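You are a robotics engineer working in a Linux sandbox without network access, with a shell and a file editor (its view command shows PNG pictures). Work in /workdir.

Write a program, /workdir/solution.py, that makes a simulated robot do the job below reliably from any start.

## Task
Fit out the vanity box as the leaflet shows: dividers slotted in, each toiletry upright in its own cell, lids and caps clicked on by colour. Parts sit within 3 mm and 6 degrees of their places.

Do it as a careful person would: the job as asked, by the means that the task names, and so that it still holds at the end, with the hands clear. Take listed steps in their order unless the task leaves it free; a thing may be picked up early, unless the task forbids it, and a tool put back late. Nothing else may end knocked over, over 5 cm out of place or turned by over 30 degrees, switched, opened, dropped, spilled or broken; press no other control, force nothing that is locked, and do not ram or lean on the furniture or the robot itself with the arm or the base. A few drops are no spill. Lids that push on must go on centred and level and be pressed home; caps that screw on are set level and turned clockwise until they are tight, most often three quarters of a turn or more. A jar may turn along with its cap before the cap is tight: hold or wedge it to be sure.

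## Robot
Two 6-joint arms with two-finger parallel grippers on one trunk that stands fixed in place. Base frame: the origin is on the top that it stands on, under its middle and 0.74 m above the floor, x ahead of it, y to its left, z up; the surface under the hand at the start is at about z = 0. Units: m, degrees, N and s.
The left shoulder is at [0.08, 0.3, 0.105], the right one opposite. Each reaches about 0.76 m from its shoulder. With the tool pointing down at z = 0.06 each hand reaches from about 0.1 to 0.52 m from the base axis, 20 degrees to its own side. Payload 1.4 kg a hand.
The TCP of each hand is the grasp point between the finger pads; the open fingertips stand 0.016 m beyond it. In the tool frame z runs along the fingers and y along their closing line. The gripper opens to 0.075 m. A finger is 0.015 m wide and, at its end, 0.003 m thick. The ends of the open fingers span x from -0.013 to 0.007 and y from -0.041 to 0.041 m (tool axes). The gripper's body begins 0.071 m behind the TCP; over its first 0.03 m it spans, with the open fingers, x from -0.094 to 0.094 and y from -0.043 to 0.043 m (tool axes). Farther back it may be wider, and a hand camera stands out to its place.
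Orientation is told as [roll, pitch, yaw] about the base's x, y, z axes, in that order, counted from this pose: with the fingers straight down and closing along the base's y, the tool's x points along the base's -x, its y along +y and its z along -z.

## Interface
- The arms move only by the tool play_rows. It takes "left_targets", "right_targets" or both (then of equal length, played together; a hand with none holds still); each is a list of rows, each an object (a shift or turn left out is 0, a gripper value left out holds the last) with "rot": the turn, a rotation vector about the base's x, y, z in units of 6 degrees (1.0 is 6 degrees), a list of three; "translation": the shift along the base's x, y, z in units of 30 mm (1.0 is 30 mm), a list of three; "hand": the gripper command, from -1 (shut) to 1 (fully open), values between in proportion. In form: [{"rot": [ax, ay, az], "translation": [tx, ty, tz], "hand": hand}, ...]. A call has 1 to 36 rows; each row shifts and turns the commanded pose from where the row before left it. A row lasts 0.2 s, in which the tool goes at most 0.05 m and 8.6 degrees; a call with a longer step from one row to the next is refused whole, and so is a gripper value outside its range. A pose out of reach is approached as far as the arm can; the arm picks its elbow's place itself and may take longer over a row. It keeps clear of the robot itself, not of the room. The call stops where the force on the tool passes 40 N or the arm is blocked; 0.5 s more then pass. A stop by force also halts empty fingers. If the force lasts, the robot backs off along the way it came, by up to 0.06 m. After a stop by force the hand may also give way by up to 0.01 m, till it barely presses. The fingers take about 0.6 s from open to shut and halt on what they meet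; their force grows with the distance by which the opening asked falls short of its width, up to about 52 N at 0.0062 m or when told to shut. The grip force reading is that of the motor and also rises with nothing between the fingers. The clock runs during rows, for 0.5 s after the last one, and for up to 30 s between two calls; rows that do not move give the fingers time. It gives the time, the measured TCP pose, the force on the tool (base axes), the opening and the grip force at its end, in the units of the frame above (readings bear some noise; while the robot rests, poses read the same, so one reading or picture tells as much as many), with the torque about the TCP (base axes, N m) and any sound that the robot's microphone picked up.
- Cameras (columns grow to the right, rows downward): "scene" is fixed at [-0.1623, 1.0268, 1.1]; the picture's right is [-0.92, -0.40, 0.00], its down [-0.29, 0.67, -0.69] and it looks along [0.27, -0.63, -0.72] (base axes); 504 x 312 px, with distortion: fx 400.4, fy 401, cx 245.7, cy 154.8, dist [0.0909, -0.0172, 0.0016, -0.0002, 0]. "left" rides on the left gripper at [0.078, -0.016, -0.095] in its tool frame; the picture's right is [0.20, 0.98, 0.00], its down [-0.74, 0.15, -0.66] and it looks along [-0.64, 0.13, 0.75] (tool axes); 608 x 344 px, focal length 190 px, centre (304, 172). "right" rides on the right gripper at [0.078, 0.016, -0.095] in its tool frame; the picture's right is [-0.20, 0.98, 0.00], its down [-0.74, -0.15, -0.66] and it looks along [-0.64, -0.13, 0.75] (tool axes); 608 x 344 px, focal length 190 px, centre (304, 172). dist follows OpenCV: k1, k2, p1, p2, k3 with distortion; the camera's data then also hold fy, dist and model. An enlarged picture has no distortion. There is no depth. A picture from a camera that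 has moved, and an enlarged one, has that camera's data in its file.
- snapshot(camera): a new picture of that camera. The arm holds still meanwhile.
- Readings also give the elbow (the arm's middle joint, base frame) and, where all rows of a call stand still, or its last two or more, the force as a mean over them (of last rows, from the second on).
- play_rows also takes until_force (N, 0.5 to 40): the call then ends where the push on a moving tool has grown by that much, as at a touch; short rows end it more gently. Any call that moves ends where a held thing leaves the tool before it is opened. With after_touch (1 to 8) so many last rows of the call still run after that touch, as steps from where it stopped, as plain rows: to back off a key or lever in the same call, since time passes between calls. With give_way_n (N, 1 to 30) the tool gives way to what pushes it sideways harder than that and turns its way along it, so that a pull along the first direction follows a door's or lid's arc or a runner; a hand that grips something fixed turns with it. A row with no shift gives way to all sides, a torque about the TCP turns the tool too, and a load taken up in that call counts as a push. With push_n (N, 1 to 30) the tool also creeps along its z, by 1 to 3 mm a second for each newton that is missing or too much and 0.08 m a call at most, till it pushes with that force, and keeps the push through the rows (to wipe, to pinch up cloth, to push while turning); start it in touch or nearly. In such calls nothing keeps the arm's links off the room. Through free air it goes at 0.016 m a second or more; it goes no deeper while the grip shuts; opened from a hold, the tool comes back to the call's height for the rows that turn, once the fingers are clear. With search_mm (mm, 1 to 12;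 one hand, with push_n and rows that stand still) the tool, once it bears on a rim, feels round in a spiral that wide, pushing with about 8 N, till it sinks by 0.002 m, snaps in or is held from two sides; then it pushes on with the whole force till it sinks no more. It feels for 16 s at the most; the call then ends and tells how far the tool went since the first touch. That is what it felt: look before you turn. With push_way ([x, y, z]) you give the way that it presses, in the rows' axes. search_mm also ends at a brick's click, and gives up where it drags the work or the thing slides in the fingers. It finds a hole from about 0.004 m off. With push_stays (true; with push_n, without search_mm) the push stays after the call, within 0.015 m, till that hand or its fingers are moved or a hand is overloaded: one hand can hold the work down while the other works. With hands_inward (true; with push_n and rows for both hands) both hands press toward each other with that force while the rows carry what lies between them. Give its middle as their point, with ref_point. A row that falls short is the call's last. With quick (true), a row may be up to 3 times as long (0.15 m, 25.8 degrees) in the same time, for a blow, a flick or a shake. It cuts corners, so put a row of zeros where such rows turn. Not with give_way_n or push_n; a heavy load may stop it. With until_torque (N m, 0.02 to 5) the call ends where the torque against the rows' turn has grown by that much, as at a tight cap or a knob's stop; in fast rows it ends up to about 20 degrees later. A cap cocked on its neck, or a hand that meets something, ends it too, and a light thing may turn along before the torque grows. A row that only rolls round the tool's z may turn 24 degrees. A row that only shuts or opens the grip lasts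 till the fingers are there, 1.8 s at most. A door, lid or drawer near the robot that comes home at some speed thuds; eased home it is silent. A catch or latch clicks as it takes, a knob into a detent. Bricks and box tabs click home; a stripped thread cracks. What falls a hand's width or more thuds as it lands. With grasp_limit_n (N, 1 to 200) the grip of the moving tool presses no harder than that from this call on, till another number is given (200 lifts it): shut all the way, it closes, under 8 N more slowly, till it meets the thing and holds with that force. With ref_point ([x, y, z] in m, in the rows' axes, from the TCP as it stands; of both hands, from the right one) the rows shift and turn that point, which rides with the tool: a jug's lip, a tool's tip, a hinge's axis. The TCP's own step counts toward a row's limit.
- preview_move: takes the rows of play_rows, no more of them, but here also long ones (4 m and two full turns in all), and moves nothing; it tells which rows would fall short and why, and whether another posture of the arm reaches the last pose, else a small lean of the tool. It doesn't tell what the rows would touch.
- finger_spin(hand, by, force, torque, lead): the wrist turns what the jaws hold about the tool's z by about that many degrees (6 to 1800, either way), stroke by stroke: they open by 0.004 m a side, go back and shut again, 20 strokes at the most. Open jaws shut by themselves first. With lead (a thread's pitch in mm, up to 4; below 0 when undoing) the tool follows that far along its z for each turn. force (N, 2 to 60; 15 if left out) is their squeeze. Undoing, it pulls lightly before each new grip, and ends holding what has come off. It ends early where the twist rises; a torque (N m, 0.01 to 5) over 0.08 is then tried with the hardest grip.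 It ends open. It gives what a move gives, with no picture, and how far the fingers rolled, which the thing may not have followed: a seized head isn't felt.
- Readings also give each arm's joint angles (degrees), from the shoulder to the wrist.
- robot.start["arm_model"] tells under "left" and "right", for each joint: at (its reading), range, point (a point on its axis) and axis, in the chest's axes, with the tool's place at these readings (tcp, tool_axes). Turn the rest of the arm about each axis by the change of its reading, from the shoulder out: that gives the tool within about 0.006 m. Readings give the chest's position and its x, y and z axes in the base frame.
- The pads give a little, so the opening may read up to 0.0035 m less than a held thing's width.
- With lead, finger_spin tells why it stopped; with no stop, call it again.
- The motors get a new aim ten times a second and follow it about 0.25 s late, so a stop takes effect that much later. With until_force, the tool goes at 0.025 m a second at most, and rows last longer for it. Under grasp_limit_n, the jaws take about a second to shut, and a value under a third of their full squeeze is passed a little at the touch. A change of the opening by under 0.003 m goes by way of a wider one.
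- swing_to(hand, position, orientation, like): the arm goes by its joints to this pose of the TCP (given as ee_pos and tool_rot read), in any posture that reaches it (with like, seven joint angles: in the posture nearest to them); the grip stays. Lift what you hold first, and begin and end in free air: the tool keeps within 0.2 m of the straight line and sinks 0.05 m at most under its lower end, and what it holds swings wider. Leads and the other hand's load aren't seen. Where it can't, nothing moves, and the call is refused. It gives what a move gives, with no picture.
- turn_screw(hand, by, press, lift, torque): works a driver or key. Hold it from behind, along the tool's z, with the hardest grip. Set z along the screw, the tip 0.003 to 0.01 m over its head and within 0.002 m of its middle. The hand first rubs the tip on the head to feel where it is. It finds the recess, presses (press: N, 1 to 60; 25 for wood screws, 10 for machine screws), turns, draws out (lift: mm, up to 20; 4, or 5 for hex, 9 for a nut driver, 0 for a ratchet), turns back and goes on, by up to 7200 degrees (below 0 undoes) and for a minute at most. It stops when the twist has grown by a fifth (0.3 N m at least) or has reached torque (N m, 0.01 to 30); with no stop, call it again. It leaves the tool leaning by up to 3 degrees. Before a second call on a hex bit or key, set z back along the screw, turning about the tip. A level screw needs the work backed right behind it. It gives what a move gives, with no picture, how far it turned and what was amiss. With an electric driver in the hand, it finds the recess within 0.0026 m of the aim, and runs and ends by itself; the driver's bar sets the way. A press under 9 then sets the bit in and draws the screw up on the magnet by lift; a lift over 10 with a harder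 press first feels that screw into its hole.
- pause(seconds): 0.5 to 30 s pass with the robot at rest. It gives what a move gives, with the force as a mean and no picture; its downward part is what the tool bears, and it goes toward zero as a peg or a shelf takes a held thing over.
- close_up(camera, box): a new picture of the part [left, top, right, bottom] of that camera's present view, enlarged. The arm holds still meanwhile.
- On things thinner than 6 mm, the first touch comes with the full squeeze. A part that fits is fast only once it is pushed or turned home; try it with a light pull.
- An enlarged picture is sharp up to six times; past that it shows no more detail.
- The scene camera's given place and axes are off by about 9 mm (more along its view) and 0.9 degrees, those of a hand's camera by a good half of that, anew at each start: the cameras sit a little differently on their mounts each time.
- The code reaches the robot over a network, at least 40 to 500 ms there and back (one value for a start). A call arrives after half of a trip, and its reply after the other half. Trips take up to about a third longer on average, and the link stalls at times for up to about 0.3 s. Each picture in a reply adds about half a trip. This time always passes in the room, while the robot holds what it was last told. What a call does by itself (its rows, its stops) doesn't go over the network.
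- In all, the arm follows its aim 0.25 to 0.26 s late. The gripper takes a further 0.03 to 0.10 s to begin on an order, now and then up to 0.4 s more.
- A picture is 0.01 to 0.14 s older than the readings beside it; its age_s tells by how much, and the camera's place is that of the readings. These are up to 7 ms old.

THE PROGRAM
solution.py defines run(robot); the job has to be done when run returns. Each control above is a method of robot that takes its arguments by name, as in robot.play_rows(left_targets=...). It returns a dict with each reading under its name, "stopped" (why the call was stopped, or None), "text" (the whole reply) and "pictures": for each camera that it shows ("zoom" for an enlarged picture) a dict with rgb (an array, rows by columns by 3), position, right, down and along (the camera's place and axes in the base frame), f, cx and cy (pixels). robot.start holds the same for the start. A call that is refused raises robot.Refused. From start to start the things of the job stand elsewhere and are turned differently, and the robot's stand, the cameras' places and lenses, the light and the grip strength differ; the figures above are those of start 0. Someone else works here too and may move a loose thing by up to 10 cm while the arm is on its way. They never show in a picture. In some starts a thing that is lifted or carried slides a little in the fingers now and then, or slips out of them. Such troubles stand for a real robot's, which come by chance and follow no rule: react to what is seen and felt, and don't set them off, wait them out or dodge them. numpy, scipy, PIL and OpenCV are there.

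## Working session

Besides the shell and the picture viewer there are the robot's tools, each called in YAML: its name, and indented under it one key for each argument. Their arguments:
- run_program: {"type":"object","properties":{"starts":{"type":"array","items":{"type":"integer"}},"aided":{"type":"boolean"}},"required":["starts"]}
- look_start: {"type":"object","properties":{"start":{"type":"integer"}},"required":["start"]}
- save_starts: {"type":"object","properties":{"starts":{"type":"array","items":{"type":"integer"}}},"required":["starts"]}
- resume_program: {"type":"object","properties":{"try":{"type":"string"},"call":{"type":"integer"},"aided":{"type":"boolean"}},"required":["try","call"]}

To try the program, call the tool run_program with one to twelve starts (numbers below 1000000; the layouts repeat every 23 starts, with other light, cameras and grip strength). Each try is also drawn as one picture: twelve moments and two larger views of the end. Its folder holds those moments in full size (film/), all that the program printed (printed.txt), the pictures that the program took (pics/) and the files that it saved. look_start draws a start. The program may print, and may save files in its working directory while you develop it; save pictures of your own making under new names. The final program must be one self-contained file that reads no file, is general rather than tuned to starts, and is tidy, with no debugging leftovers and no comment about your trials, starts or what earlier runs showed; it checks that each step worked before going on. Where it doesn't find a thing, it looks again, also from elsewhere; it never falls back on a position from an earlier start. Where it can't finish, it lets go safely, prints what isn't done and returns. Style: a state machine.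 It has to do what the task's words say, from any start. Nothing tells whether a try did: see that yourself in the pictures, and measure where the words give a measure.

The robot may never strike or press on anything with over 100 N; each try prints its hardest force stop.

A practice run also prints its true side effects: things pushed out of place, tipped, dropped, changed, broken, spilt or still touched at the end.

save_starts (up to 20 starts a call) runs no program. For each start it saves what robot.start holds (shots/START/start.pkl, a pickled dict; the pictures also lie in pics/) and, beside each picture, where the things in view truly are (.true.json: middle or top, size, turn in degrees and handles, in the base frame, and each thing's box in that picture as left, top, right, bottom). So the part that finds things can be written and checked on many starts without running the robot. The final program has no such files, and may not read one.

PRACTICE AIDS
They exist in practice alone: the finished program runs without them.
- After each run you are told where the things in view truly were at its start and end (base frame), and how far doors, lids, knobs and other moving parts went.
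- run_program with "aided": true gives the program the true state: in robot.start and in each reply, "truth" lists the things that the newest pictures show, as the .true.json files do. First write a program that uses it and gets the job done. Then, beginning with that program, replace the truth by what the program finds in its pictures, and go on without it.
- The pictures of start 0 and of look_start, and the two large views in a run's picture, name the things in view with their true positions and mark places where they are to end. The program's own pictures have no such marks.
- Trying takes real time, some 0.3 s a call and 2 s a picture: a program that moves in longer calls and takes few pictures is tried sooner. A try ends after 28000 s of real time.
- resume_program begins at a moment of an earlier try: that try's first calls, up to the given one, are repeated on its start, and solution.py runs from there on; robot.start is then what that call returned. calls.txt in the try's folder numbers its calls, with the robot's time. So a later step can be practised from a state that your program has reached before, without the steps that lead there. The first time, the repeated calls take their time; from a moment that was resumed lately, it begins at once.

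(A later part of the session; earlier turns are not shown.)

```bash
cd /workdir && cat src/n_job.py
```

```text
# ---------------------------------------------------------------- the job, as a state machine

ATTEMPTS, TROUBLES = 10, 30
DEPTH = (RIM - FLOOR) * MM


class Job:
    """Each state is a method that does one step, checks it, and returns the next state."""

    def __init__(self, robot):
        self.rng, self.refusal = np.random.default_rng(0), robot.Refused
        self.room = Room(self.rng)
        self.rig = Rig(Link(robot), self.room, self.rng)
        self.arms, self.calibration = self.rig.arms, Calibration(self.rig.arms, self.room)
        self.shots, self.surveys, self.troubles, self.interrupted, self.reviewed = [], 0, 0, None, False
        self.part, self.seen, self.leg, self.witness, self.snaps, self.retries = None, None, None, None, 0, 0

    def run(self, state):
        while state:
            try:
                checkpoint(self, state)  # dev
                state = state()
            except (Trouble, self.refusal) as trouble:
                print(f"{state.__name__}, {self.part.name if self.part else 'the table'}: {trouble}")
                say("TROUBLE", trouble)  # dev
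                self.troubles += 1
                self.room.box_lost |= isinstance(trouble, BoxLost)
                self.interrupted = self.interrupted if state in (self.recover, self.seek_box) else state
                state = self.recover if self.troubles < TROUBLES + 8 else self.give_up

    # -- getting to know the arms and the table

    def wake(self):
        for arm in self.arms:
            arm.swing_up()
            self.rig.park(arm)
        return self.calibrate

    def calibrate(self):
        """Each arm looks at the box from several postures, which tells its errors."""
        box = self.room.box
        middle = np.array([(0.33 + x, 0.03 + y, 0) for x in (-0.12, 0.12) for y in (-0.25, 0, 0.25)])
        rim = np.array([(x, y, RIM * MM) for x in (-0.1, 0, 0.1) for y in (-0.09, 0, 0.09)])
        for arm in self.arms:
            shots, been = [], []
            while len(self.calibration.sightings[arm]) < 6:
                if len(shots) == 14:
                    raise Trouble("the box does not show")
                points = middle if box.T is None else apply(box.T, rim)
                shots.append(self.rig.face(points, arm, distance=0.27 if shots else 0.38, unlike=been).look())
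                been.append(arm.posture)
                arm.white = table_colour(shots)
                shots[-1].balance(arm.white)
                self.calibration.add_fingers(shots[-1])
                self.calibration.add_box(shots[-1])
            self.shots += shots
            self.rig.park(arm)
        self.room.bound(self.room.back, min(self.room.right, box.T[1, 3] - 0.52))
        return self.survey

    def table_cells(self):
        y = self.room.box.T[1, 3]
        return np.array([(x, y + aside, 0.02) for x in np.arange(0, 0.7, 0.035) for aside in np.arange(-0.6, 0.62, 0.035)
                         if x < 0.5 or abs(aside) > 0.18])

    def survey(self):
        """Looks over the table, again and from elsewhere for as long as something is missing."""
        room, cells = self.room, self.table_cells()
        need = np.ones(len(cells)) if not self.surveys else self.rng.uniform(0.5, 1, len(cells))
        self.surveys += 1
        for arm in self.arms:
            self.rig.park(self.rig.other(arm))
            for shot in self.rig.scan(arm, cells, need, 4 if self.surveys > 1 else 6):
                self.calibration.add_box(shot)
                self.shots = self.shots[-47:] + [shot]
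        for shot in self.shots:
            shot.place()
            shot.balance(shot.arm.white)
        if room.leaflet.T is None:
            room.top = table_top((-0.2, -1.1), (1.0, 1.1))
            room.find_walls(self.shots)
            room.find_leaflet(self.shots)
        if any(board.T is None for board in room.boards):
            room.find_boards(self.shots)
        if any(thing.T is None for thing in [room.leaflet] + room.boards):
            return self.survey if self.surveys < 8 else self.give_up
        room.find_dividers(self.shots)
        for part in sorted(room.parts, key=lambda part: (part.kind == "cover", part.paint == "white", -part.reach)):
            if part.T is None:
                room.find_part(part, self.shots, *room.table)
        say("survey", [p.name for p in room.parts if p.T is None])  # dev
        if any(part.T is None for part in room.parts) and self.surveys < 3:
            return self.survey
        room.unsure = False
        return self.orient

    def orient(self):
        """Tells the box's front from its back."""
        for k in range(4):
            if self.room.find_front(self.shots):
                self.shots = []
                return self.choose
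            T = self.room.box.T @ flat_pose(0, 0, k * np.pi)
            wall = apply(T, np.array([(x, -96, z) for x in (-60, 0, 60) for z in (12, 40)]) * MM)
            if T[0, 1] > -0.5:
                self.shots.append(self.rig.face(wall, elevation=40, facing=[-T[:3, 1]]).look(wall))
        raise Trouble("the box's front does not show")

    # -- one part after the other

    def choose(self):
        """The first part in the leaflet's order that is not in its place."""
        self.part, self.leg, self.snaps, self.retries = None, None, self.rig.link.snaps, 0
        for part in self.room.parts:
            if not part.placed and self.worth_trying(part) and (not part.host or part.host.placed):
                self.part, self.reviewed = part, False
                part.attempts += 1
                return self.seek if part.T is None or part.lost else self.approach
        return self.finish if self.reviewed else self.review

    def worth_trying(self, part):
        return part.attempts < ATTEMPTS and self.troubles < TROUBLES

    @property
    def snapped(self):
        return self.part.host and self.rig.link.snaps > self.snaps

    def approach(self):
        """Plans a carry, goes over the part and looks whether it lies as the plan takes it to."""
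        part, room, as_planned = self.part, self.room, False
        for _ in range(4):
            if not part.top_known and not room.stands_upright(part):
                return self.read_print
            if as_planned:
                return self.grasp
            leg = self.leg = plan_leg(part, room, self.arms)
            if not leg:
                return self.seek
            hand = leg.start @ leg.grip
            say(part.name, leg.arm.side, "final" * leg.final, np.round(leg.note, 1), "lean", round(np.arctan2(leg.grip[0, 2] + leg.grip[1, 2], -leg.grip[2, 2]) / DEG), (leg.grip[:3, 3] / MM).round())  # dev
            self.rig.hover(leg.arm, hand, max(0.045, part.corners[:, 2].max() - hand[2, 3] + 0.035), WIDEST)
            if not self.sight(leg.arm, leg.start):
                return self.seek
            say("off plan", (twist_to(leg.start, self.seen) * U6).round(1))  # dev
            as_planned = norm(part.centre - part.at(leg.start).centre) < 8 * MM and norm(twist_to(leg.start, part.T)[3:]) < 6 * DEG
        if not as_planned:
            raise Trouble("its pose is unclear")
        return self.grasp

    def sight(self, arm, like):
        """Finds the part from where an arm's camera is; tells whether it shows."""
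        T = self.room.recognise(self.part, arm.look(around(self.part, 15 * MM)))
        if T is not None:
            self.part.T = self.seen = nearest_turn(self.part, T, like)
            self.room.ground(self.part)
        return T is not None

    def read_print(self):
        """Looks at the printed sides of a carton or tub that is not standing, to tell its top from its foot."""
        part, been = self.part, []
        while not part.top_known and len(been) < 4:
            sides = unit([side + 0.4 * EZ for side in (part.T[:3, 1], -part.T[:3, 1]) if side[2] > -0.5])
            arm = self.rig.face(part.corners, distance=0.17, facing=sides, unlike=been)
            been.append(arm.posture)
            if not self.sight(arm, part.T):
                return self.seek
        part.top_known, part.attempts = True, part.attempts - 0.5
        return self.choose

    def grasp(self):
        """Brings the fingers round the part, shuts them and lifts it."""
        part, leg, arm = self.part, self.leg, self.leg.arm
        hand = self.seen @ leg.grip
        opening = self.rig.opening_for(arm, part.T @ leg.grip, leg.width, part, part.host)
        arm.open_to(opening)
        if opening - leg.width < 11 * MM:
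            entry = part.at(self.seen).corners[:, 2].max() - hand[2, 3] + 0.02
            self.rig.descend(arm, hand, entry)
            arm.settle(shifted(hand, entry * way_out(hand)), TIPS, 1.2 * MM, 3)
        if self.rig.descend(arm, hand, 3 * MM) > 6 * MM:
            raise Trouble("the fingers do not get round it")
        arm.settle(hand, TIPS, (0.7 if part.kind == "cover" else 1.0 if part.kind == "divider" else 1.5) * MM, 4)
        say("grasp miss", (twist_to(hand, arm.hand) * U6).round(1), "opening", round(opening / MM))  # dev
        if norm((arm.hand - hand)[:3, 3]) > 5 * MM:
            raise Trouble("the fingers do not get round it")
        arm.open_to(0, grasp_limit_n=25 if part.kind == "carton" else 200)
        say("width", round((arm.width - leg.width) / MM, 1))  # dev
        if not -4.5 * MM < arm.width - leg.width < 3 * MM or arm.width < MM:
            raise Trouble("the grip is amiss")
        arm.held, arm.hold = part, centred(inv(leg.grip), inv(arm.hand) @ self.seen)
        self.rig.withdraw(arm, self.room.lift_for(part, part.T))
        return self.carry

    def carry(self):
        """Takes the part over the end of its leg."""
        part, leg, arm = self.part, self.leg, self.leg.arm
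        self.rig.hover(arm, leg.end @ inv(arm.hold), self.room.lift_for(part, leg.end) + 3 * MM, arm.width)
        self.witness = None
        if not leg.final:
            return self.set_down
        return {"divider": self.slot_in, "cover": self.put_on}.get(part.kind, self.stand_in)

    def set_down(self):
        """Leaves the part on the table, to be taken anew."""
        part, arm = self.part, self.leg.arm
        self.rig.watch_held(arm, [arm.look(around(part, 8 * MM))], 6)
        hand = self.leg.end @ inv(arm.hold)
        self.rig.descend(arm, hand, 8 * MM)
        for depth in np.arange(-4, 13, 3) * MM:
            if self.rig.descend(arm, hand, -depth, False) > 3 * MM:
                break
        say("set down", round(depth / MM), (twist_to(hand, arm.hand) * U6).round(1))  # dev
        self.let_go()
        self.room.ground(part)
        part.attempts -= 0.5
        return self.choose

    def let_go(self):
        part, arm = self.part, self.leg.arm
        arm.relax()
        arm.held = None
        arm.open_to(self.rig.opening_for(arm, arm.hand, self.leg.width, part, part.host))
        self.rig.withdraw(arm, max(0.04, part.corners[:, 2].max() - arm.hand[2, 3] + 0.03))

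    def target(self):
        """The hand's pose with the held part in its place."""
        return nearest_turn(self.part, self.room.goal(self.part), self.part.T) @ inv(self.leg.arm.hold)

    def measure(self, error, points=None, beside=None):
        """Finds, with both cameras, how the held part stands to the box, if it has shifted by up to so many mm."""
        part, arm = self.part, self.leg.arm
        own = self.rig.watch_box(arm)
        self.rig.watch_held(arm, [own if points is None else arm.look(points)] + self.rig.testimony(self.witness, points), error, beside)
        if hand_gap(arm, self.target()[None], arm.width + PLAY, self.room.obstacles(part, part.host))[0] < 0:
            raise Trouble("as it is held, there is no room for the fingers")

    def line_up(self, above, points, tolerance, tries=6):
        """Brings the held part so far above its place, with some of its points true to a tolerance."""
        arm, hand = self.leg.arm, self.target()
        if arm.hand[2, 3] > hand[2, 3] + above + 6 * MM:
            self.rig.descend(arm, hand, above + MM)
        arm.settle(shifted(hand, above * EZ), apply(arm.hold, points), tolerance, tries)
        say("line up", round(above / MM), (twist_to(shifted(hand, above * EZ) @ arm.hold, self.part.T) * U6).round(1))  # dev

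    def stand_in(self):
        """Lowers a bottle, tin, tub, carton or pot into its cell."""
        part, arm, rig = self.part, self.leg.arm, self.rig
        foot = 0.02 * np.array([EX, -EX]) * (not part.round)
        axis = np.vstack([foot, 0.6 * part.size * EZ])
        points = np.vstack([part.corners, part.at(self.room.goal(part)).corners + 0.02 * EZ])
        self.witness = rig.call_witness(arm, points, [arm.hand[:3, 1], -arm.hand[:3, 1]], 45)
        self.measure(6, around(part, 10 * MM))
        self.line_up(DEPTH + 3 * MM, axis, 1.2 * MM)
        for above in (DEPTH - 12 * MM, 4 * MM):
            if rig.descend(arm, self.target(), above) > 5 * MM:
                raise Trouble("it does not go into its cell")
        rig.watch_box(arm)
        self.line_up(0.7 * MM, axis, 0.65 * MM, 9)
        return self.release

    def slot_in(self):
        """Lowers a divider level into its slots, while the other hand's camera watches both its ends."""
        part, arm, rig = self.part, self.leg.arm, self.rig
        ends = np.array([EX, -EX]) * part.size[0] / 2
        points = np.vstack([part.corners, part.at(self.room.goal(part)).corners + DEPTH * EZ])
        self.witness = rig.call_witness(arm, points, [part.T[:3, 1], -part.T[:3, 1]], 40)
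        for error, above in ((6, 5 * MM), (1.5, 1.5 * MM)):
            self.measure(error)
            self.line_up(DEPTH + above, ends, 0.7 * MM)
        self.line_up(DEPTH - 2.5 * MM, ends, 0.8 * MM, 4)
        hand = self.target()
        for above in (DEPTH - 12 * MM, 12 * MM, -2 * MM):
            rig.descend(arm, hand, above, above > 0)
            if above < 0:
                arm.press(hand, PAD * EZ, 6)
            rig.watch_held(arm, rig.testimony(self.witness) or [rig.watch_box(arm)], 3)
            heights = apply(part.T, ends)[:, 2] - self.room.goal(part)[2, 3]
            say("lowered", round(above / MM), (heights / MM).round(1), (twist_to(hand, arm.hand) * U6).round(1))  # dev
            if heights.max() > max(above, 0) + 6 * MM:
                raise Trouble("it sticks in its slots")
        return self.release

    def put_on(self):
        """Sets a cap or lid centred and level over its neck and presses it until it snaps."""
        part, host, arm, rig = self.part, self.part.host, self.leg.arm, self.rig
        rim = np.r_[np.eye(3)[:2], -np.eye(3)[:2]] * 0.02
        neck = host.size[2] - part.home[2, 3]
        points = np.vstack([around(part, 6 * MM), apply(host.T, host.shape.corners[host.shape.corners[:, 2] > 0.6 * host.size[2]])])
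        self.witness = rig.call_witness(arm, points, [arm.hand[:3, 1], -arm.hand[:3, 1]], 35)
        self.measure(5, points, {host: STANDING})
        for _ in range(3):
            self.line_up(neck + 5 * MM, rim, 0.7 * MM)
            self.measure(1.5, points, {host: STANDING})
            say("host", (twist_to(nearest_turn(host, self.room.goal(host), host.T), host.T) * U6).round(1))  # dev
            self.line_up(neck + 1.5 * MM, rim, 0.55 * MM, 8)
            self.line_up(neck - 2.5 * MM, rim, 0.8 * MM, 3)
            hand = self.target()
            short = rig.descend(arm, hand, 0, False)
            say("seated", round(short / MM, 1), (twist_to(hand, arm.hand) * U6).round(1))  # dev
            if self.snapped or short < 0.55 * neck:
                self.press(hand, arm.hold[:3, 3], (5, 9, 13, 17))
                return self.release
        raise Trouble("it does not go over its neck")

    def press(self, hand, point, forces):
        """Bears down harder and harder until the cover snaps."""
        for force in forces:
            if not self.snapped:
                self.leg.arm.press(hand, point, force)
                say("press", force, (twist_to(hand, self.leg.arm.hand) * U6).round(1), self.rig.link.reading[self.leg.arm.side + "_ft_force"], self.snapped)  # dev

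    def push_home(self):
        """Presses with the shut fingers on a cover that sits on its neck but has not snapped."""
        part, arm = self.part, self.leg.arm
        arm.open_to(0)
        tip = FINGERTIP[apply(arm.hand, FINGERTIP)[:, 2].argmin()]
        hand = shifted(arm.hand, apply(part.T, part.size[2] * EZ) - apply(arm.hand, tip))
        arm.settle(shifted(hand, 5 * MM * EZ), np.array([tip, 0 * tip]), MM)
        self.press(hand, tip, (3, 10, 17, 24))
        self.rig.withdraw(arm, 0.04)
        return self.check if self.snapped else self.choose

    def release(self):
        self.let_go()
        return self.check

    def check(self):
        """Looks whether the part is in its place. A cover that has snapped on is one with its host from here on."""
        if self.snapped:
            self.part.placed, self.part = True, self.part.host
            self.part.wear_cover()
            grips_of.cache_clear()
        part, arm, room = self.part, self.leg.arm, self.room
        part.placed = False
        self.rig.spread(arm)
        self.rig.watch_box(arm)
        points = around(part, 6 * MM)
        shown = room.inspect(part, [arm.look(points)] + self.rig.testimony(self.witness, points))
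        say("check", shown and room.is_home(part, 2 * MM), (twist_to(nearest_turn(part, room.goal(part), part.T), part.T) * U6).round(1), true_error(self, part))  # dev
        if part.host:
            return self.push_home if shown and room.is_home(part, 4 * MM) else self.choose
        part.placed = shown and room.is_home(part, part.leeway)
        if part.kind != "divider":
            part.placed = part.placed or self.second_look(part, part.leeway)
        elif part.placed:
            part.T = nearest_turn(part, room.goal(part), part.T)
        return self.choose

    def second_look(self, part, leeway, shots=()):
        """Whether close views from both hands, with the fingers out of the way, show a toiletry in its place."""
        closer = self.rig.views(around(part.at(self.room.goal(part)), 8 * MM), 0.18, 1)
        shown = self.room.inspect(part, [*closer, *shots])
        say("second look", part.name, shown, (twist_to(nearest_turn(part, self.room.goal(part), part.T), part.T) * U6).round(1), true_error(self, part))  # dev
        return shown and self.room.is_home(part, leeway)

    def review(self):
        """Looks at the toiletries once more, as any of them may have been jostled since its check."""
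        room = self.room
        toiletries = [part for part in room.parts if part.placed and part.kind in ("round", "carton")]
        shots = self.rig.views(np.vstack([thing.corners for thing in [room.box] + toiletries]), 0.24, 2) if toiletries else []
        for part in toiletries:
            if not (room.inspect(part, shots) and room.is_home(part, 2 * MM)):
                part.placed = self.second_look(part, max(2.4 * MM, part.leeway), shots)
            say("review", part.name, part.placed, (twist_to(nearest_turn(part, room.goal(part), part.T), part.T) * U6).round(1), true_error(self, part))  # dev
        self.reviewed = True
        return self.choose

    def seek(self):
        """Looks for a part that is not where it was thought to be: close by at first, then all over the table."""
        part, room = self.part, self.room
        last = None if part.T is None else part.centre[:2]
        if last is not None and not part.lost:
            part.missed_at.append(part.centre)
        part.T, part.lost, room.unsure, shots, been = None, False, True, [], []
        cells = self.table_cells()
        need = np.ones(len(cells))
        for radius in (0.14, 0.22, None, None)[2 * (last is None):]:
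            if radius:
                points = np.array([(*(last + radius * np.array(way)), 0.02) for way in itertools.product((-0.7, 0, 0.7), repeat=2)])
                for _ in range(3):
                    shots.append(self.rig.face(points, distance=0.18 + radius, elevation=60, unlike=been).look())
                    been.append(shots[-1].arm.posture)
                area = np.maximum(last - radius, room.table[0]), np.minimum(last + radius, room.table[1])
            else:
                for arm in self.arms:
                    self.rig.park(self.rig.other(arm))
                    shots += self.rig.scan(arm, cells, need, 5)
                area = room.table
            room.find_part(part, shots, *area, RIM)
            if part.T is not None:
                break
        room.unsure = False
        if part.T is None:
            part.attempts += 2
        return self.choose

    def seek_box(self):
        """Finds the box anew, with the camera of a free hand."""
        room, been = self.room, []
        rim = np.array([(x, y, RIM * MM) for x in (-0.17, 0, 0.17) for y in (-0.17, 0, 0.17)])
        for _ in range(4):
            for arm in self.arms:
                if not arm.held:
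                    shot = self.rig.face(apply(room.box.T, rim), arm, distance=0.36, unlike=been).look()
                    been.append(arm.posture)
                    if room.find_box(shot, *(each.held for each in self.arms)):
                        return self.resume
        raise Trouble("the box does not show")

    def recover(self):
        """After any trouble: backs off with what is still held, or else with open fingers."""
        for arm in self.arms:
            arm.relax()
        if self.leg:
            part, leg, arm = self.part, self.leg, self.leg.arm
            if arm.held and self.snapped:
                return self.release
            part.shunned.append((arm, (leg.end if arm.held else leg.start) @ leg.grip))
            if arm.held:
                arm.open_to(0)
                if arm.width < max(MM, leg.width - 6 * MM):
                    arm.held, part.lost = None, True
            if arm.held:
                self.rig.back_off(arm, self.room.lift_for(part, part.T))
            elif arm.hand[2, 3] < 0.13:
                if arm.width < leg.width + PLAY:
                    arm.open_to(leg.width + 2 * PLAY)
                self.rig.back_off(arm, 0.05)
        for arm in self.arms:
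            self.rig.back_off(arm, 0)
        return self.seek_box if self.room.box_lost else self.resume

    def resume(self):
        """Picks the job up again after a trouble."""
        self.retries += 1
        if not self.part:
            return self.interrupted
        if self.leg and self.leg.arm.held:
            return self.replan
        if self.snapped or self.interrupted in (self.release, self.check) and self.retries < 5:
            return self.check
        return self.choose

    def replan(self):
        """Goes on with the part as it is held: to its place twice more, then by way of a new grip, or else back."""
        part = self.part
        part.attempts += 1
        leg = plan_leg(part, self.room, self.arms, self.worth_trying(part) and (self.retries < 3 or part.kind == "divider"))
        if leg:
            self.leg = leg
        elif part.kind == "divider" and self.worth_trying(part):
            return self.square_up
        else:
            self.leg.end, self.leg.final = self.seen, False
        return self.carry

    def square_up(self):
        """Rests the low end of a divider that has turned in the fingers on the box's rim, and lets it turn back in a light grip."""
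        part, leg, arm = self.part, self.leg, self.leg.arm
        swing = twist_to(arm.hold, inv(leg.grip))[4]
        hold = turned(arm.hold, swing * EY, PAD * EZ)
        hand = nearest_turn(part, self.room.goal(part), leg.end) @ pose(14 * MM * EY + DEPTH * EZ) @ inv(hold)
        along = (hand @ arm.hold)[:3, 0]
        hand = shifted(hand, -np.sign(along[2]) * (3 * MM + 0.03 * abs(swing)) * unit(along * [1, 1, 0]))
        self.rig.hover(arm, hand, 0.85 * abs(swing) * part.size[0] + 8 * MM, arm.width)
        arm.open_to(0, grasp_limit_n=10)
        self.rig.descend(arm, hand, -MM)
        arm.open_to(0, grasp_limit_n=200)
        arm.hold = hold
        self.rig.withdraw(arm, 0.015)
        return self.carry

    def finish(self):
        for arm in self.arms:
            self.rig.park(arm)
        return self.report

    def give_up(self):
        """Lowers whatever is held until it meets something, and lets it go."""
        for arm in self.arms:
            with suppress(Trouble, self.refusal):
                if arm.held:
                    self.rig.descend(arm, arm.hand, 4 * MM - arm.held.corners[:, 2].min(), False)
            with suppress(Trouble, self.refusal):
                arm.held = None
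                arm.relax()
                arm.open_to(WIDEST)
                self.rig.withdraw(arm, 0.08)
        return self.report

    def report(self):
        missing = [part.name for part in self.room.parts if not part.placed]
        print("Not done: " + ", ".join(missing) if missing else "The vanity box is fitted out.")


def centred(planned, found):
    """How a part sits in the fingers once they have squared it: as planned across the pads, as found along them."""
    twist = twist_to(planned, found)
    pad = apply(inv(planned), PAD * EZ)
    T = turned(planned, twist[4] * EY, PAD * EZ)
    return shifted(T, (apply(found, pad) - PAD * EZ) * [1, 0, 1])


def run(robot):
    job = Job(robot)
    job.run(job.wake)
```

```bash
cd /workdir && cat src/a_geometry.py src/b_paints.py src/c_solids.py
```

```text
"""Fits out the vanity box: dividers, toiletries, caps and lids, in the leaflet's order.

Known shapes are fitted to the edges in the hand cameras' pictures, grasps and paths are planned
against those shapes, and a state machine (at the end of the file) takes each part to its place
and checks it there.
"""
import itertools
from contextlib import suppress
from functools import cached_property, lru_cache

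import cv2
import numpy as np
from scipy.linalg import block_diag
from scipy.optimize import least_squares
from scipy.spatial import ConvexHull
from scipy.spatial.distance import cdist
from scipy.spatial.transform import Rotation

MM = 0.001
DEG = np.pi / 180
EX, EY, EZ = np.eye(3)
SIDES = {"left": 1, "right": -1}


# ---------------------------------------------------------------- poses (4 x 4 matrices)

def unit(v):
    v = np.asarray(v, float)
    return v / np.maximum(np.linalg.norm(v, axis=-1, keepdims=True), 1e-12)


def norm(v):
    return np.linalg.norm(v, axis=-1)


def rot(w):
    """The rotation matrix of a rotation vector."""
    return cv2.Rodrigues(np.asarray(w, float).reshape(3))[0]


def rotvec(R):
    return Rotation.from_matrix(R[..., :3, :3]).as_rotvec()


def spin(axis, angles):
    """Rotation matrices about the x, y or z axis (0, 1, 2)."""
    i, j = (axis + 1) % 3, (axis + 2) % 3
    R = np.zeros(np.shape(angles) + (3, 3))
    R[..., axis, axis] = 1
    R[..., i, i] = R[..., j, j] = np.cos(angles)
    R[..., j, i] = np.sin(angles)
    R[..., i, j] = -R[..., j, i]
    return R


def pose(p=(0, 0, 0), R=np.eye(3)):
    """A pose, or an array of poses, from places and rotation matrices."""
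    T = np.zeros(np.broadcast_shapes(np.shape(p)[:-1], np.shape(R)[:-2]) + (4, 4))
    T[..., :3, :3], T[..., :3, 3], T[..., 3, 3] = R, p, 1
    return T


def inv(T):
    return pose(-T[:3, :3].T @ T[:3, 3], T[:3, :3].T)


def apply(T, points):
    """The points as carried by a pose, or by each of an array of poses."""
    place = T[..., :3, 3] if np.ndim(points) == 1 else T[..., None, :3, 3]
    return np.asarray(points) @ np.swapaxes(T[..., :3, :3], -1, -2) + place


def shifted(T, shift):
    return pose(T[..., :3, 3] + shift, T[..., :3, :3])


def turned(T, w, about):
    """T turned by the rotation vector w about a point."""
    R = rot(w)
    return pose(about + R @ (T[:3, 3] - about), R @ T[:3, :3])


def nudged(T, twist):
    """T shifted by twist[:3] and turned about its own origin by twist[3:]."""
    return pose(T[:3, 3] + twist[:3], rot(twist[3:]) @ T[:3, :3])


def twist_to(A, B):
    """The twist that nudges A to B."""
    return np.concatenate([B[..., :3, 3] - A[..., :3, 3], rotvec(B @ np.swapaxes(pose(R=A[..., :3, :3]), -1, -2))], -1)


def turn_between(a, b):
    """The shortest rotation vector from direction a to direction b."""
    axis = np.cross(a, b)
    if norm(axis) < 1e-9:
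        axis = np.cross(a, [0.3, 0.8, 0.5])
    return unit(axis) * angle_between(a, b)


def angle_between(a, b):
    return np.arccos(np.clip(np.sum(unit(a) * unit(b), axis=-1), -1, 1))


def heading(v):
    return np.arctan2(v[1], v[0])


def flat_pose(x, y, yaw=0.0, z=0.0):
    return pose((x, y, z), rot(yaw * EZ))


def wrap(angle, period=2 * np.pi):
    return (angle + period / 2) % period - period / 2


# ---------------------------------------------------------------- colours

# Against the table's grey: hue (degrees), its spread, range of saturation, range of brightness.
PAINTS = {
    "any": None,
    "label": None,
    "table": (0, 180, (0.0, 0.008), (0.45, 1.2)),
    "skirting": (42, 15, (0.08, 0.5), (0.08, 0.42)),
    "board": (27, 4, (0.38, 0.6), (0.4, 1.3)),
    "wood": (19, 11, (0.2, 0.72), (0.08, 0.8)),
    "felt": (145, 12, (0.13, 0.35), (0.1, 0.8)),
    "ply": (34, 5, (0.15, 0.38), (0.3, 1.8)),
    "white": (0, 35, (0.033, 0.11), (0.58, 2.2)),
    "paper": (-10, 20, (0.03, 0.07), (0.9, 2.0)),
    "snow": (0, 180, (0.0, 0.06), (1.45, 2.2)),
    "steel": (0, 180, (0.0, 0.11), (0.45, 2.2)),
    "black": (0, 180, (0.0, 0.14), (0.06, 0.45)),
    "pink": (-11, 7, (0.33, 0.6), (0.33, 1.3)),
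    "green": (110, 17, (0.36, 0.75), (0.14, 0.9)),
    "yellow": (45, 4, (0.55, 1.0), (0.35, 1.3)),
    "orange": (23, 4, (0.7, 1.15), (0.33, 1.2)),
    "purple": (-80, 16, (0.22, 0.5), (0.25, 1.0)),
    "blue": (-137, 7, (0.35, 0.95), (0.2, 1.3)),
    "red": (2, 6, (0.55, 1.45), (0.18, 1.2)),
    "balm": (40, 3, (0.32, 0.45), (0.8, 1.6)),
    "clay": (43, 4, (0.17, 0.25), (0.7, 1.4)),
}
PAINT = {name: i for i, name in enumerate(PAINTS)}
PAINT_NAMES = list(PAINTS)


def tones(rgb, white):
    """Two chroma coordinates and the logarithm of brightness, against the table's colour."""
    c = rgb / white
    level = c.mean(-1) + 0.02
    return np.stack([(2 * c[..., 0] - c[..., 1] - c[..., 2]) / (3 * level),
                     (c[..., 1] - c[..., 2]) / (np.sqrt(3) * level), np.log(level)], -1)


def likeness(tone, paint, dulled=False):
    """How well tones suit a paint, from 0 to 1; where shade or gloss may have dulled it, too dark or too pale counts little."""
    if PAINTS[paint] is None:
        return np.ones(tone.shape[:-1], np.float32)
    hue, spread, (pale, deep), (dark, bright) = PAINTS[paint]
    x, y, level = tone[..., 0], tone[..., 1], tone[..., 2]
    saturation = np.hypot(x, y)
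    noise = 0.012 + 0.006 * np.exp(-level) + 0.1 * saturation
    off_hue = np.maximum(np.abs(wrap(np.arctan2(y, x) - hue * DEG)) - spread * DEG, 0) * saturation / noise
    off_saturation = (saturation - np.clip(saturation, pale, deep)) / noise
    off_level = (level - np.clip(level, np.log(dark), np.log(bright))) / 0.2
    if dulled:
        off_saturation = np.where(saturation > 0.2 * pale, np.maximum(off_saturation, -0.9), off_saturation)
        off_level = np.maximum(off_level, -0.9)
    miss = off_hue ** 2 + off_saturation ** 2 + off_level ** 2
    return (1 / (1 + miss * miss)).astype(np.float32)


# ---------------------------------------------------------------- solids

class Shape:
    """What all solids share. Each has corners, and can cast rays, give its lines and tell distances."""

    @cached_property
    def bounds(self):
        return self.corners.min(0), self.corners.max(0)

    @cached_property
    def reach(self):
        return norm(self.corners - np.mean(self.bounds, 0)).max()

    @cached_property
    def skin(self):
        """Points spread evenly over the surface, their normals and paints, and the area of each."""
        rng, middle, hits = np.random.default_rng(0), np.mean(self.bounds, 0), []
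        for way in unit(rng.normal(size=(60, 3))):
            eye = middle + 30 * self.reach * way
            rays = unit(rng.uniform(*self.bounds, (60, 3)) - eye)
            depth, normal, paint = self.cast(eye, rays)
            hits.append(np.c_[eye + rays * np.minimum(depth, 99)[:, None], normal, paint][depth < 99])
        hits = np.vstack(hits)
        hits = hits[spread_out(hits[:, :3], 140 if self.reach < 0.06 else 260)]
        return hits[:, :3], hits[:, 3:6], hits[:, 6].astype(int), ConvexHull(self.corners).area / len(hits)


def spread_out(points, count):
    """The indices of so many of the points, each as far as can be from those before it."""
    chosen, gaps = [], np.full(len(points), np.inf)
    for _ in range(min(count, len(points))):
        chosen.append(gaps.argmax())
        gaps = np.minimum(gaps, norm(points - points[chosen[-1]]))
    return np.array(chosen, int)


class Blocks(Shape):
    """Convex solids, each given by its corners and its paint."""

    def __init__(self, solids):
        planes, edges = [], []
        for corners, _ in solids:
            hull = ConvexHull(corners)
            planes.append(np.unique(hull.equations.round(7), axis=0))
            for i, face in enumerate(hull.simplices):
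                for k, j in enumerate(hull.neighbors[i]):
                    if j > i and hull.equations[i, :3] @ hull.equations[j, :3] < 0.98:
                        edges.append(hull.points[np.delete(face, k)])
        most = max(map(len, planes))
        self.planes = np.array([np.resize(p, (most, 4)) for p in planes])
        self.paints = np.array([PAINT[paint] for _, paint in solids])
        self.edges = np.array(edges)
        self.corners = np.vstack([corners for corners, _ in solids])

    def cast(self, eye, rays):
        """Depth, normal and paint where each ray first meets a solid."""
        count, most, _ = self.planes.shape
        normals = self.planes[..., :3]
        height = normals @ eye + self.planes[..., 3]
        slope = (rays @ normals.reshape(-1, 3).T).reshape(-1, count, most)
        t = -height / np.where(np.abs(slope) < 1e-12, 1e-12, slope)
        inward = np.where(slope <= -1e-12, t, -np.inf)
        enter, leave = inward.max(2), np.where(slope > -1e-12, t, np.inf).min(2)
        enter = np.where((enter < leave) & (enter > 0), enter, np.inf)
        each, first = np.arange(len(rays)), enter.argmin(1)
        return enter[each, first], normals[first, inward[each, first].argmax(1)], self.paints[first]

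    def lines(self, eye):
        return self.edges

    def distance(self, points):
        """How far the points lie outside, at least; below zero inside."""
        count, most, _ = self.planes.shape
        flat = self.planes.reshape(-1, 4)
        return (points @ flat[:, :3].T + flat[:, 3]).reshape(-1, count, most).max(2).min(1)


class Lathe(Shape):
    """A solid of revolution about z: a profile of (radius, height in mm, paint of the band from there on)."""

    def __init__(self, profile):
        self.profile, self.nodes = profile, np.array([node[:2] for node in profile], float) * MM
        self.paints = np.array([PAINT[node[2]] for node in profile[:-1]])
        (self.r0, self.z0), (self.dr, self.dz) = self.nodes[:-1].T, np.diff(self.nodes, axis=0).T
        a = np.linspace(0, 2 * np.pi, 49)
        rings = np.array([np.c_[r * np.cos(a), r * np.sin(a), z + 0 * a] for r, z in self.nodes if r > 0])
        self.rings = np.stack([rings[:, :-1], rings[:, 1:]], 2).reshape(-1, 2, 3)
        self.corners = rings[:, :-1:3].reshape(-1, 3)
        self.outline = np.unique(ConvexHull(np.vstack([self.nodes, self.nodes * [-1, 1]])).equations, axis=0)

    def cast(self, eye, rays):
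        flat = np.abs(self.dz) < 1e-9
        k = self.dr / np.where(flat, 1, self.dz)
        radius = self.r0 + k * (eye[2] - self.z0)
        dz = np.where(np.abs(rays[:, 2:]) < 1e-9, 1e-9, rays[:, 2:])
        a = (rays[:, :2] ** 2).sum(1, keepdims=True) - (k * dz) ** 2
        a = np.where(np.abs(a) < 1e-12, 1e-12, a)
        b = rays[:, :2] @ eye[:2, None] - radius * k * dz
        root = b * b - a * (eye[:2] @ eye[:2] - radius ** 2)
        wide = np.sqrt(np.maximum(root, 0))
        t = np.where(flat, (self.z0 - eye[2]) / dz, (-b - np.sign(self.dz) * wide) / a)
        x, y = eye[0] + t * rays[:, :1], eye[1] + t * rays[:, 1:2]
        along = np.where(flat, (np.hypot(x, y) - self.r0) / np.where(flat, self.dr, 1),
                         (eye[2] + t * dz - self.z0) / np.where(flat, 1, self.dz))
        t = np.where((flat | (root > 0)) & (along >= 0) & (along <= 1) & (t > 0), t, np.inf)
        each, first = np.arange(len(rays)), t.argmin(1)
        out = unit(np.c_[x[each, first], y[each, first]])
        return t[each, first], unit(np.c_[out * self.dz[first, None], -self.dr[first]]), self.paints[first]

    def lines(self, eye):
        """The rings, and the lines along which the sight from the eye grazes the bands."""
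        band = self.dz > 0.4 * MM
        r0, z0, dr, dz = self.r0[band], self.z0[band], self.dr[band], self.dz[band]
        cos = (r0 + dr / dz * (eye[2] - z0)) / max(np.hypot(*eye[:2]), 1e-9)
        lines = [self.rings]
        for sign in (-1, 1):
            a = heading(eye) + sign * np.arccos(np.clip(cos, -1, 1))
            ends = [np.c_[r * np.cos(a), r * np.sin(a), z] for r, z in ((r0, z0), (r0 + dr, z0 + dz))]
            lines.append(np.stack(ends, 1)[np.abs(cos) < 1])
        return np.vstack(lines)

    def distance(self, points):
        flat = np.c_[np.hypot(points[:, 0], points[:, 1]), points[:, 2]]
        return (flat @ self.outline[:, :2].T + self.outline[:, 2]).max(1)


class Balls(Shape):
    """A chain of balls, for the links of an arm."""

    def __init__(self, centres, radii):
        self.centres, self.radii = centres, radii
        self.corners = np.vstack([centres - radii[:, None], centres + radii[:, None]])

    def cast(self, eye, rays):
        to = self.centres - eye
        along = rays @ to.T
        inside = self.radii ** 2 - (to * to).sum(1) + along ** 2
        depth = np.where((inside > 0) & (along > 0), along - np.sqrt(np.abs(inside)), np.inf).min(1)
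        return depth, -rays, np.full(len(rays), PAINT["any"])

    def distance(self, points):
        return (cdist(points, self.centres) - self.radii).min(1)


def cuboid(x, y, z, paint):
    """A solid for Blocks from its ranges in mm."""
    return np.array(list(itertools.product(x, y, z)), float) * MM, paint


UPRIGHT = (0, 0, 0)


class Thing:
    """A shape at a pose T, which is None while the thing is not found.

    cues are the paints that it is sought by. Each of its rests is a tilt, the play of that tilt and
    a roll about its own axis, in degrees.
    """

    def __init__(self, name, shape, T=None, paint=None):
        self.name, self.shape, self.T, self.paint = name, shape, T, paint
        self.middle, self.reach = np.mean(shape.bounds, 0), shape.reach
        self.cues, self.rests = [paint], [UPRIGHT]

    def at(self, T):
        return Thing(self.name, self.shape, T, self.paint)

    @property
    def centre(self):
        return apply(self.T, self.middle)

    @property
    def corners(self):
        return apply(self.T, self.shape.corners)

    def distance(self, points):
        local = (points - self.T[:3, 3]) @ self.T[:3, :3]
        return np.concatenate([self.shape.distance(local[k:k + 2000]) for k in range(0, len(local), 2000)])


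def cast(things, eye, rays):
    """For unit rays: the index of the thing first met (-1 for none), the depth, the normal and the paint."""
    which, depth = np.full(len(rays), -1), np.full(len(rays), np.inf)
    normal, paint = np.zeros((len(rays), 3)), np.full(len(rays), PAINT["any"])
    for i, thing in enumerate(things):
        to = thing.centre - eye
        near = np.flatnonzero(to @ to - np.maximum(rays @ to, 0) ** 2 < thing.reach ** 2)
        if len(near):
            R = thing.T[:3, :3]
            t, n, p = thing.shape.cast((eye - thing.T[:3, 3]) @ R, rays[near] @ R)
            won = t < depth[near]
            near = near[won]
            which[near], depth[near], normal[near], paint[near] = i, t[won], n[won] @ R.T, p[won]
    return which, depth, normal, paint
```

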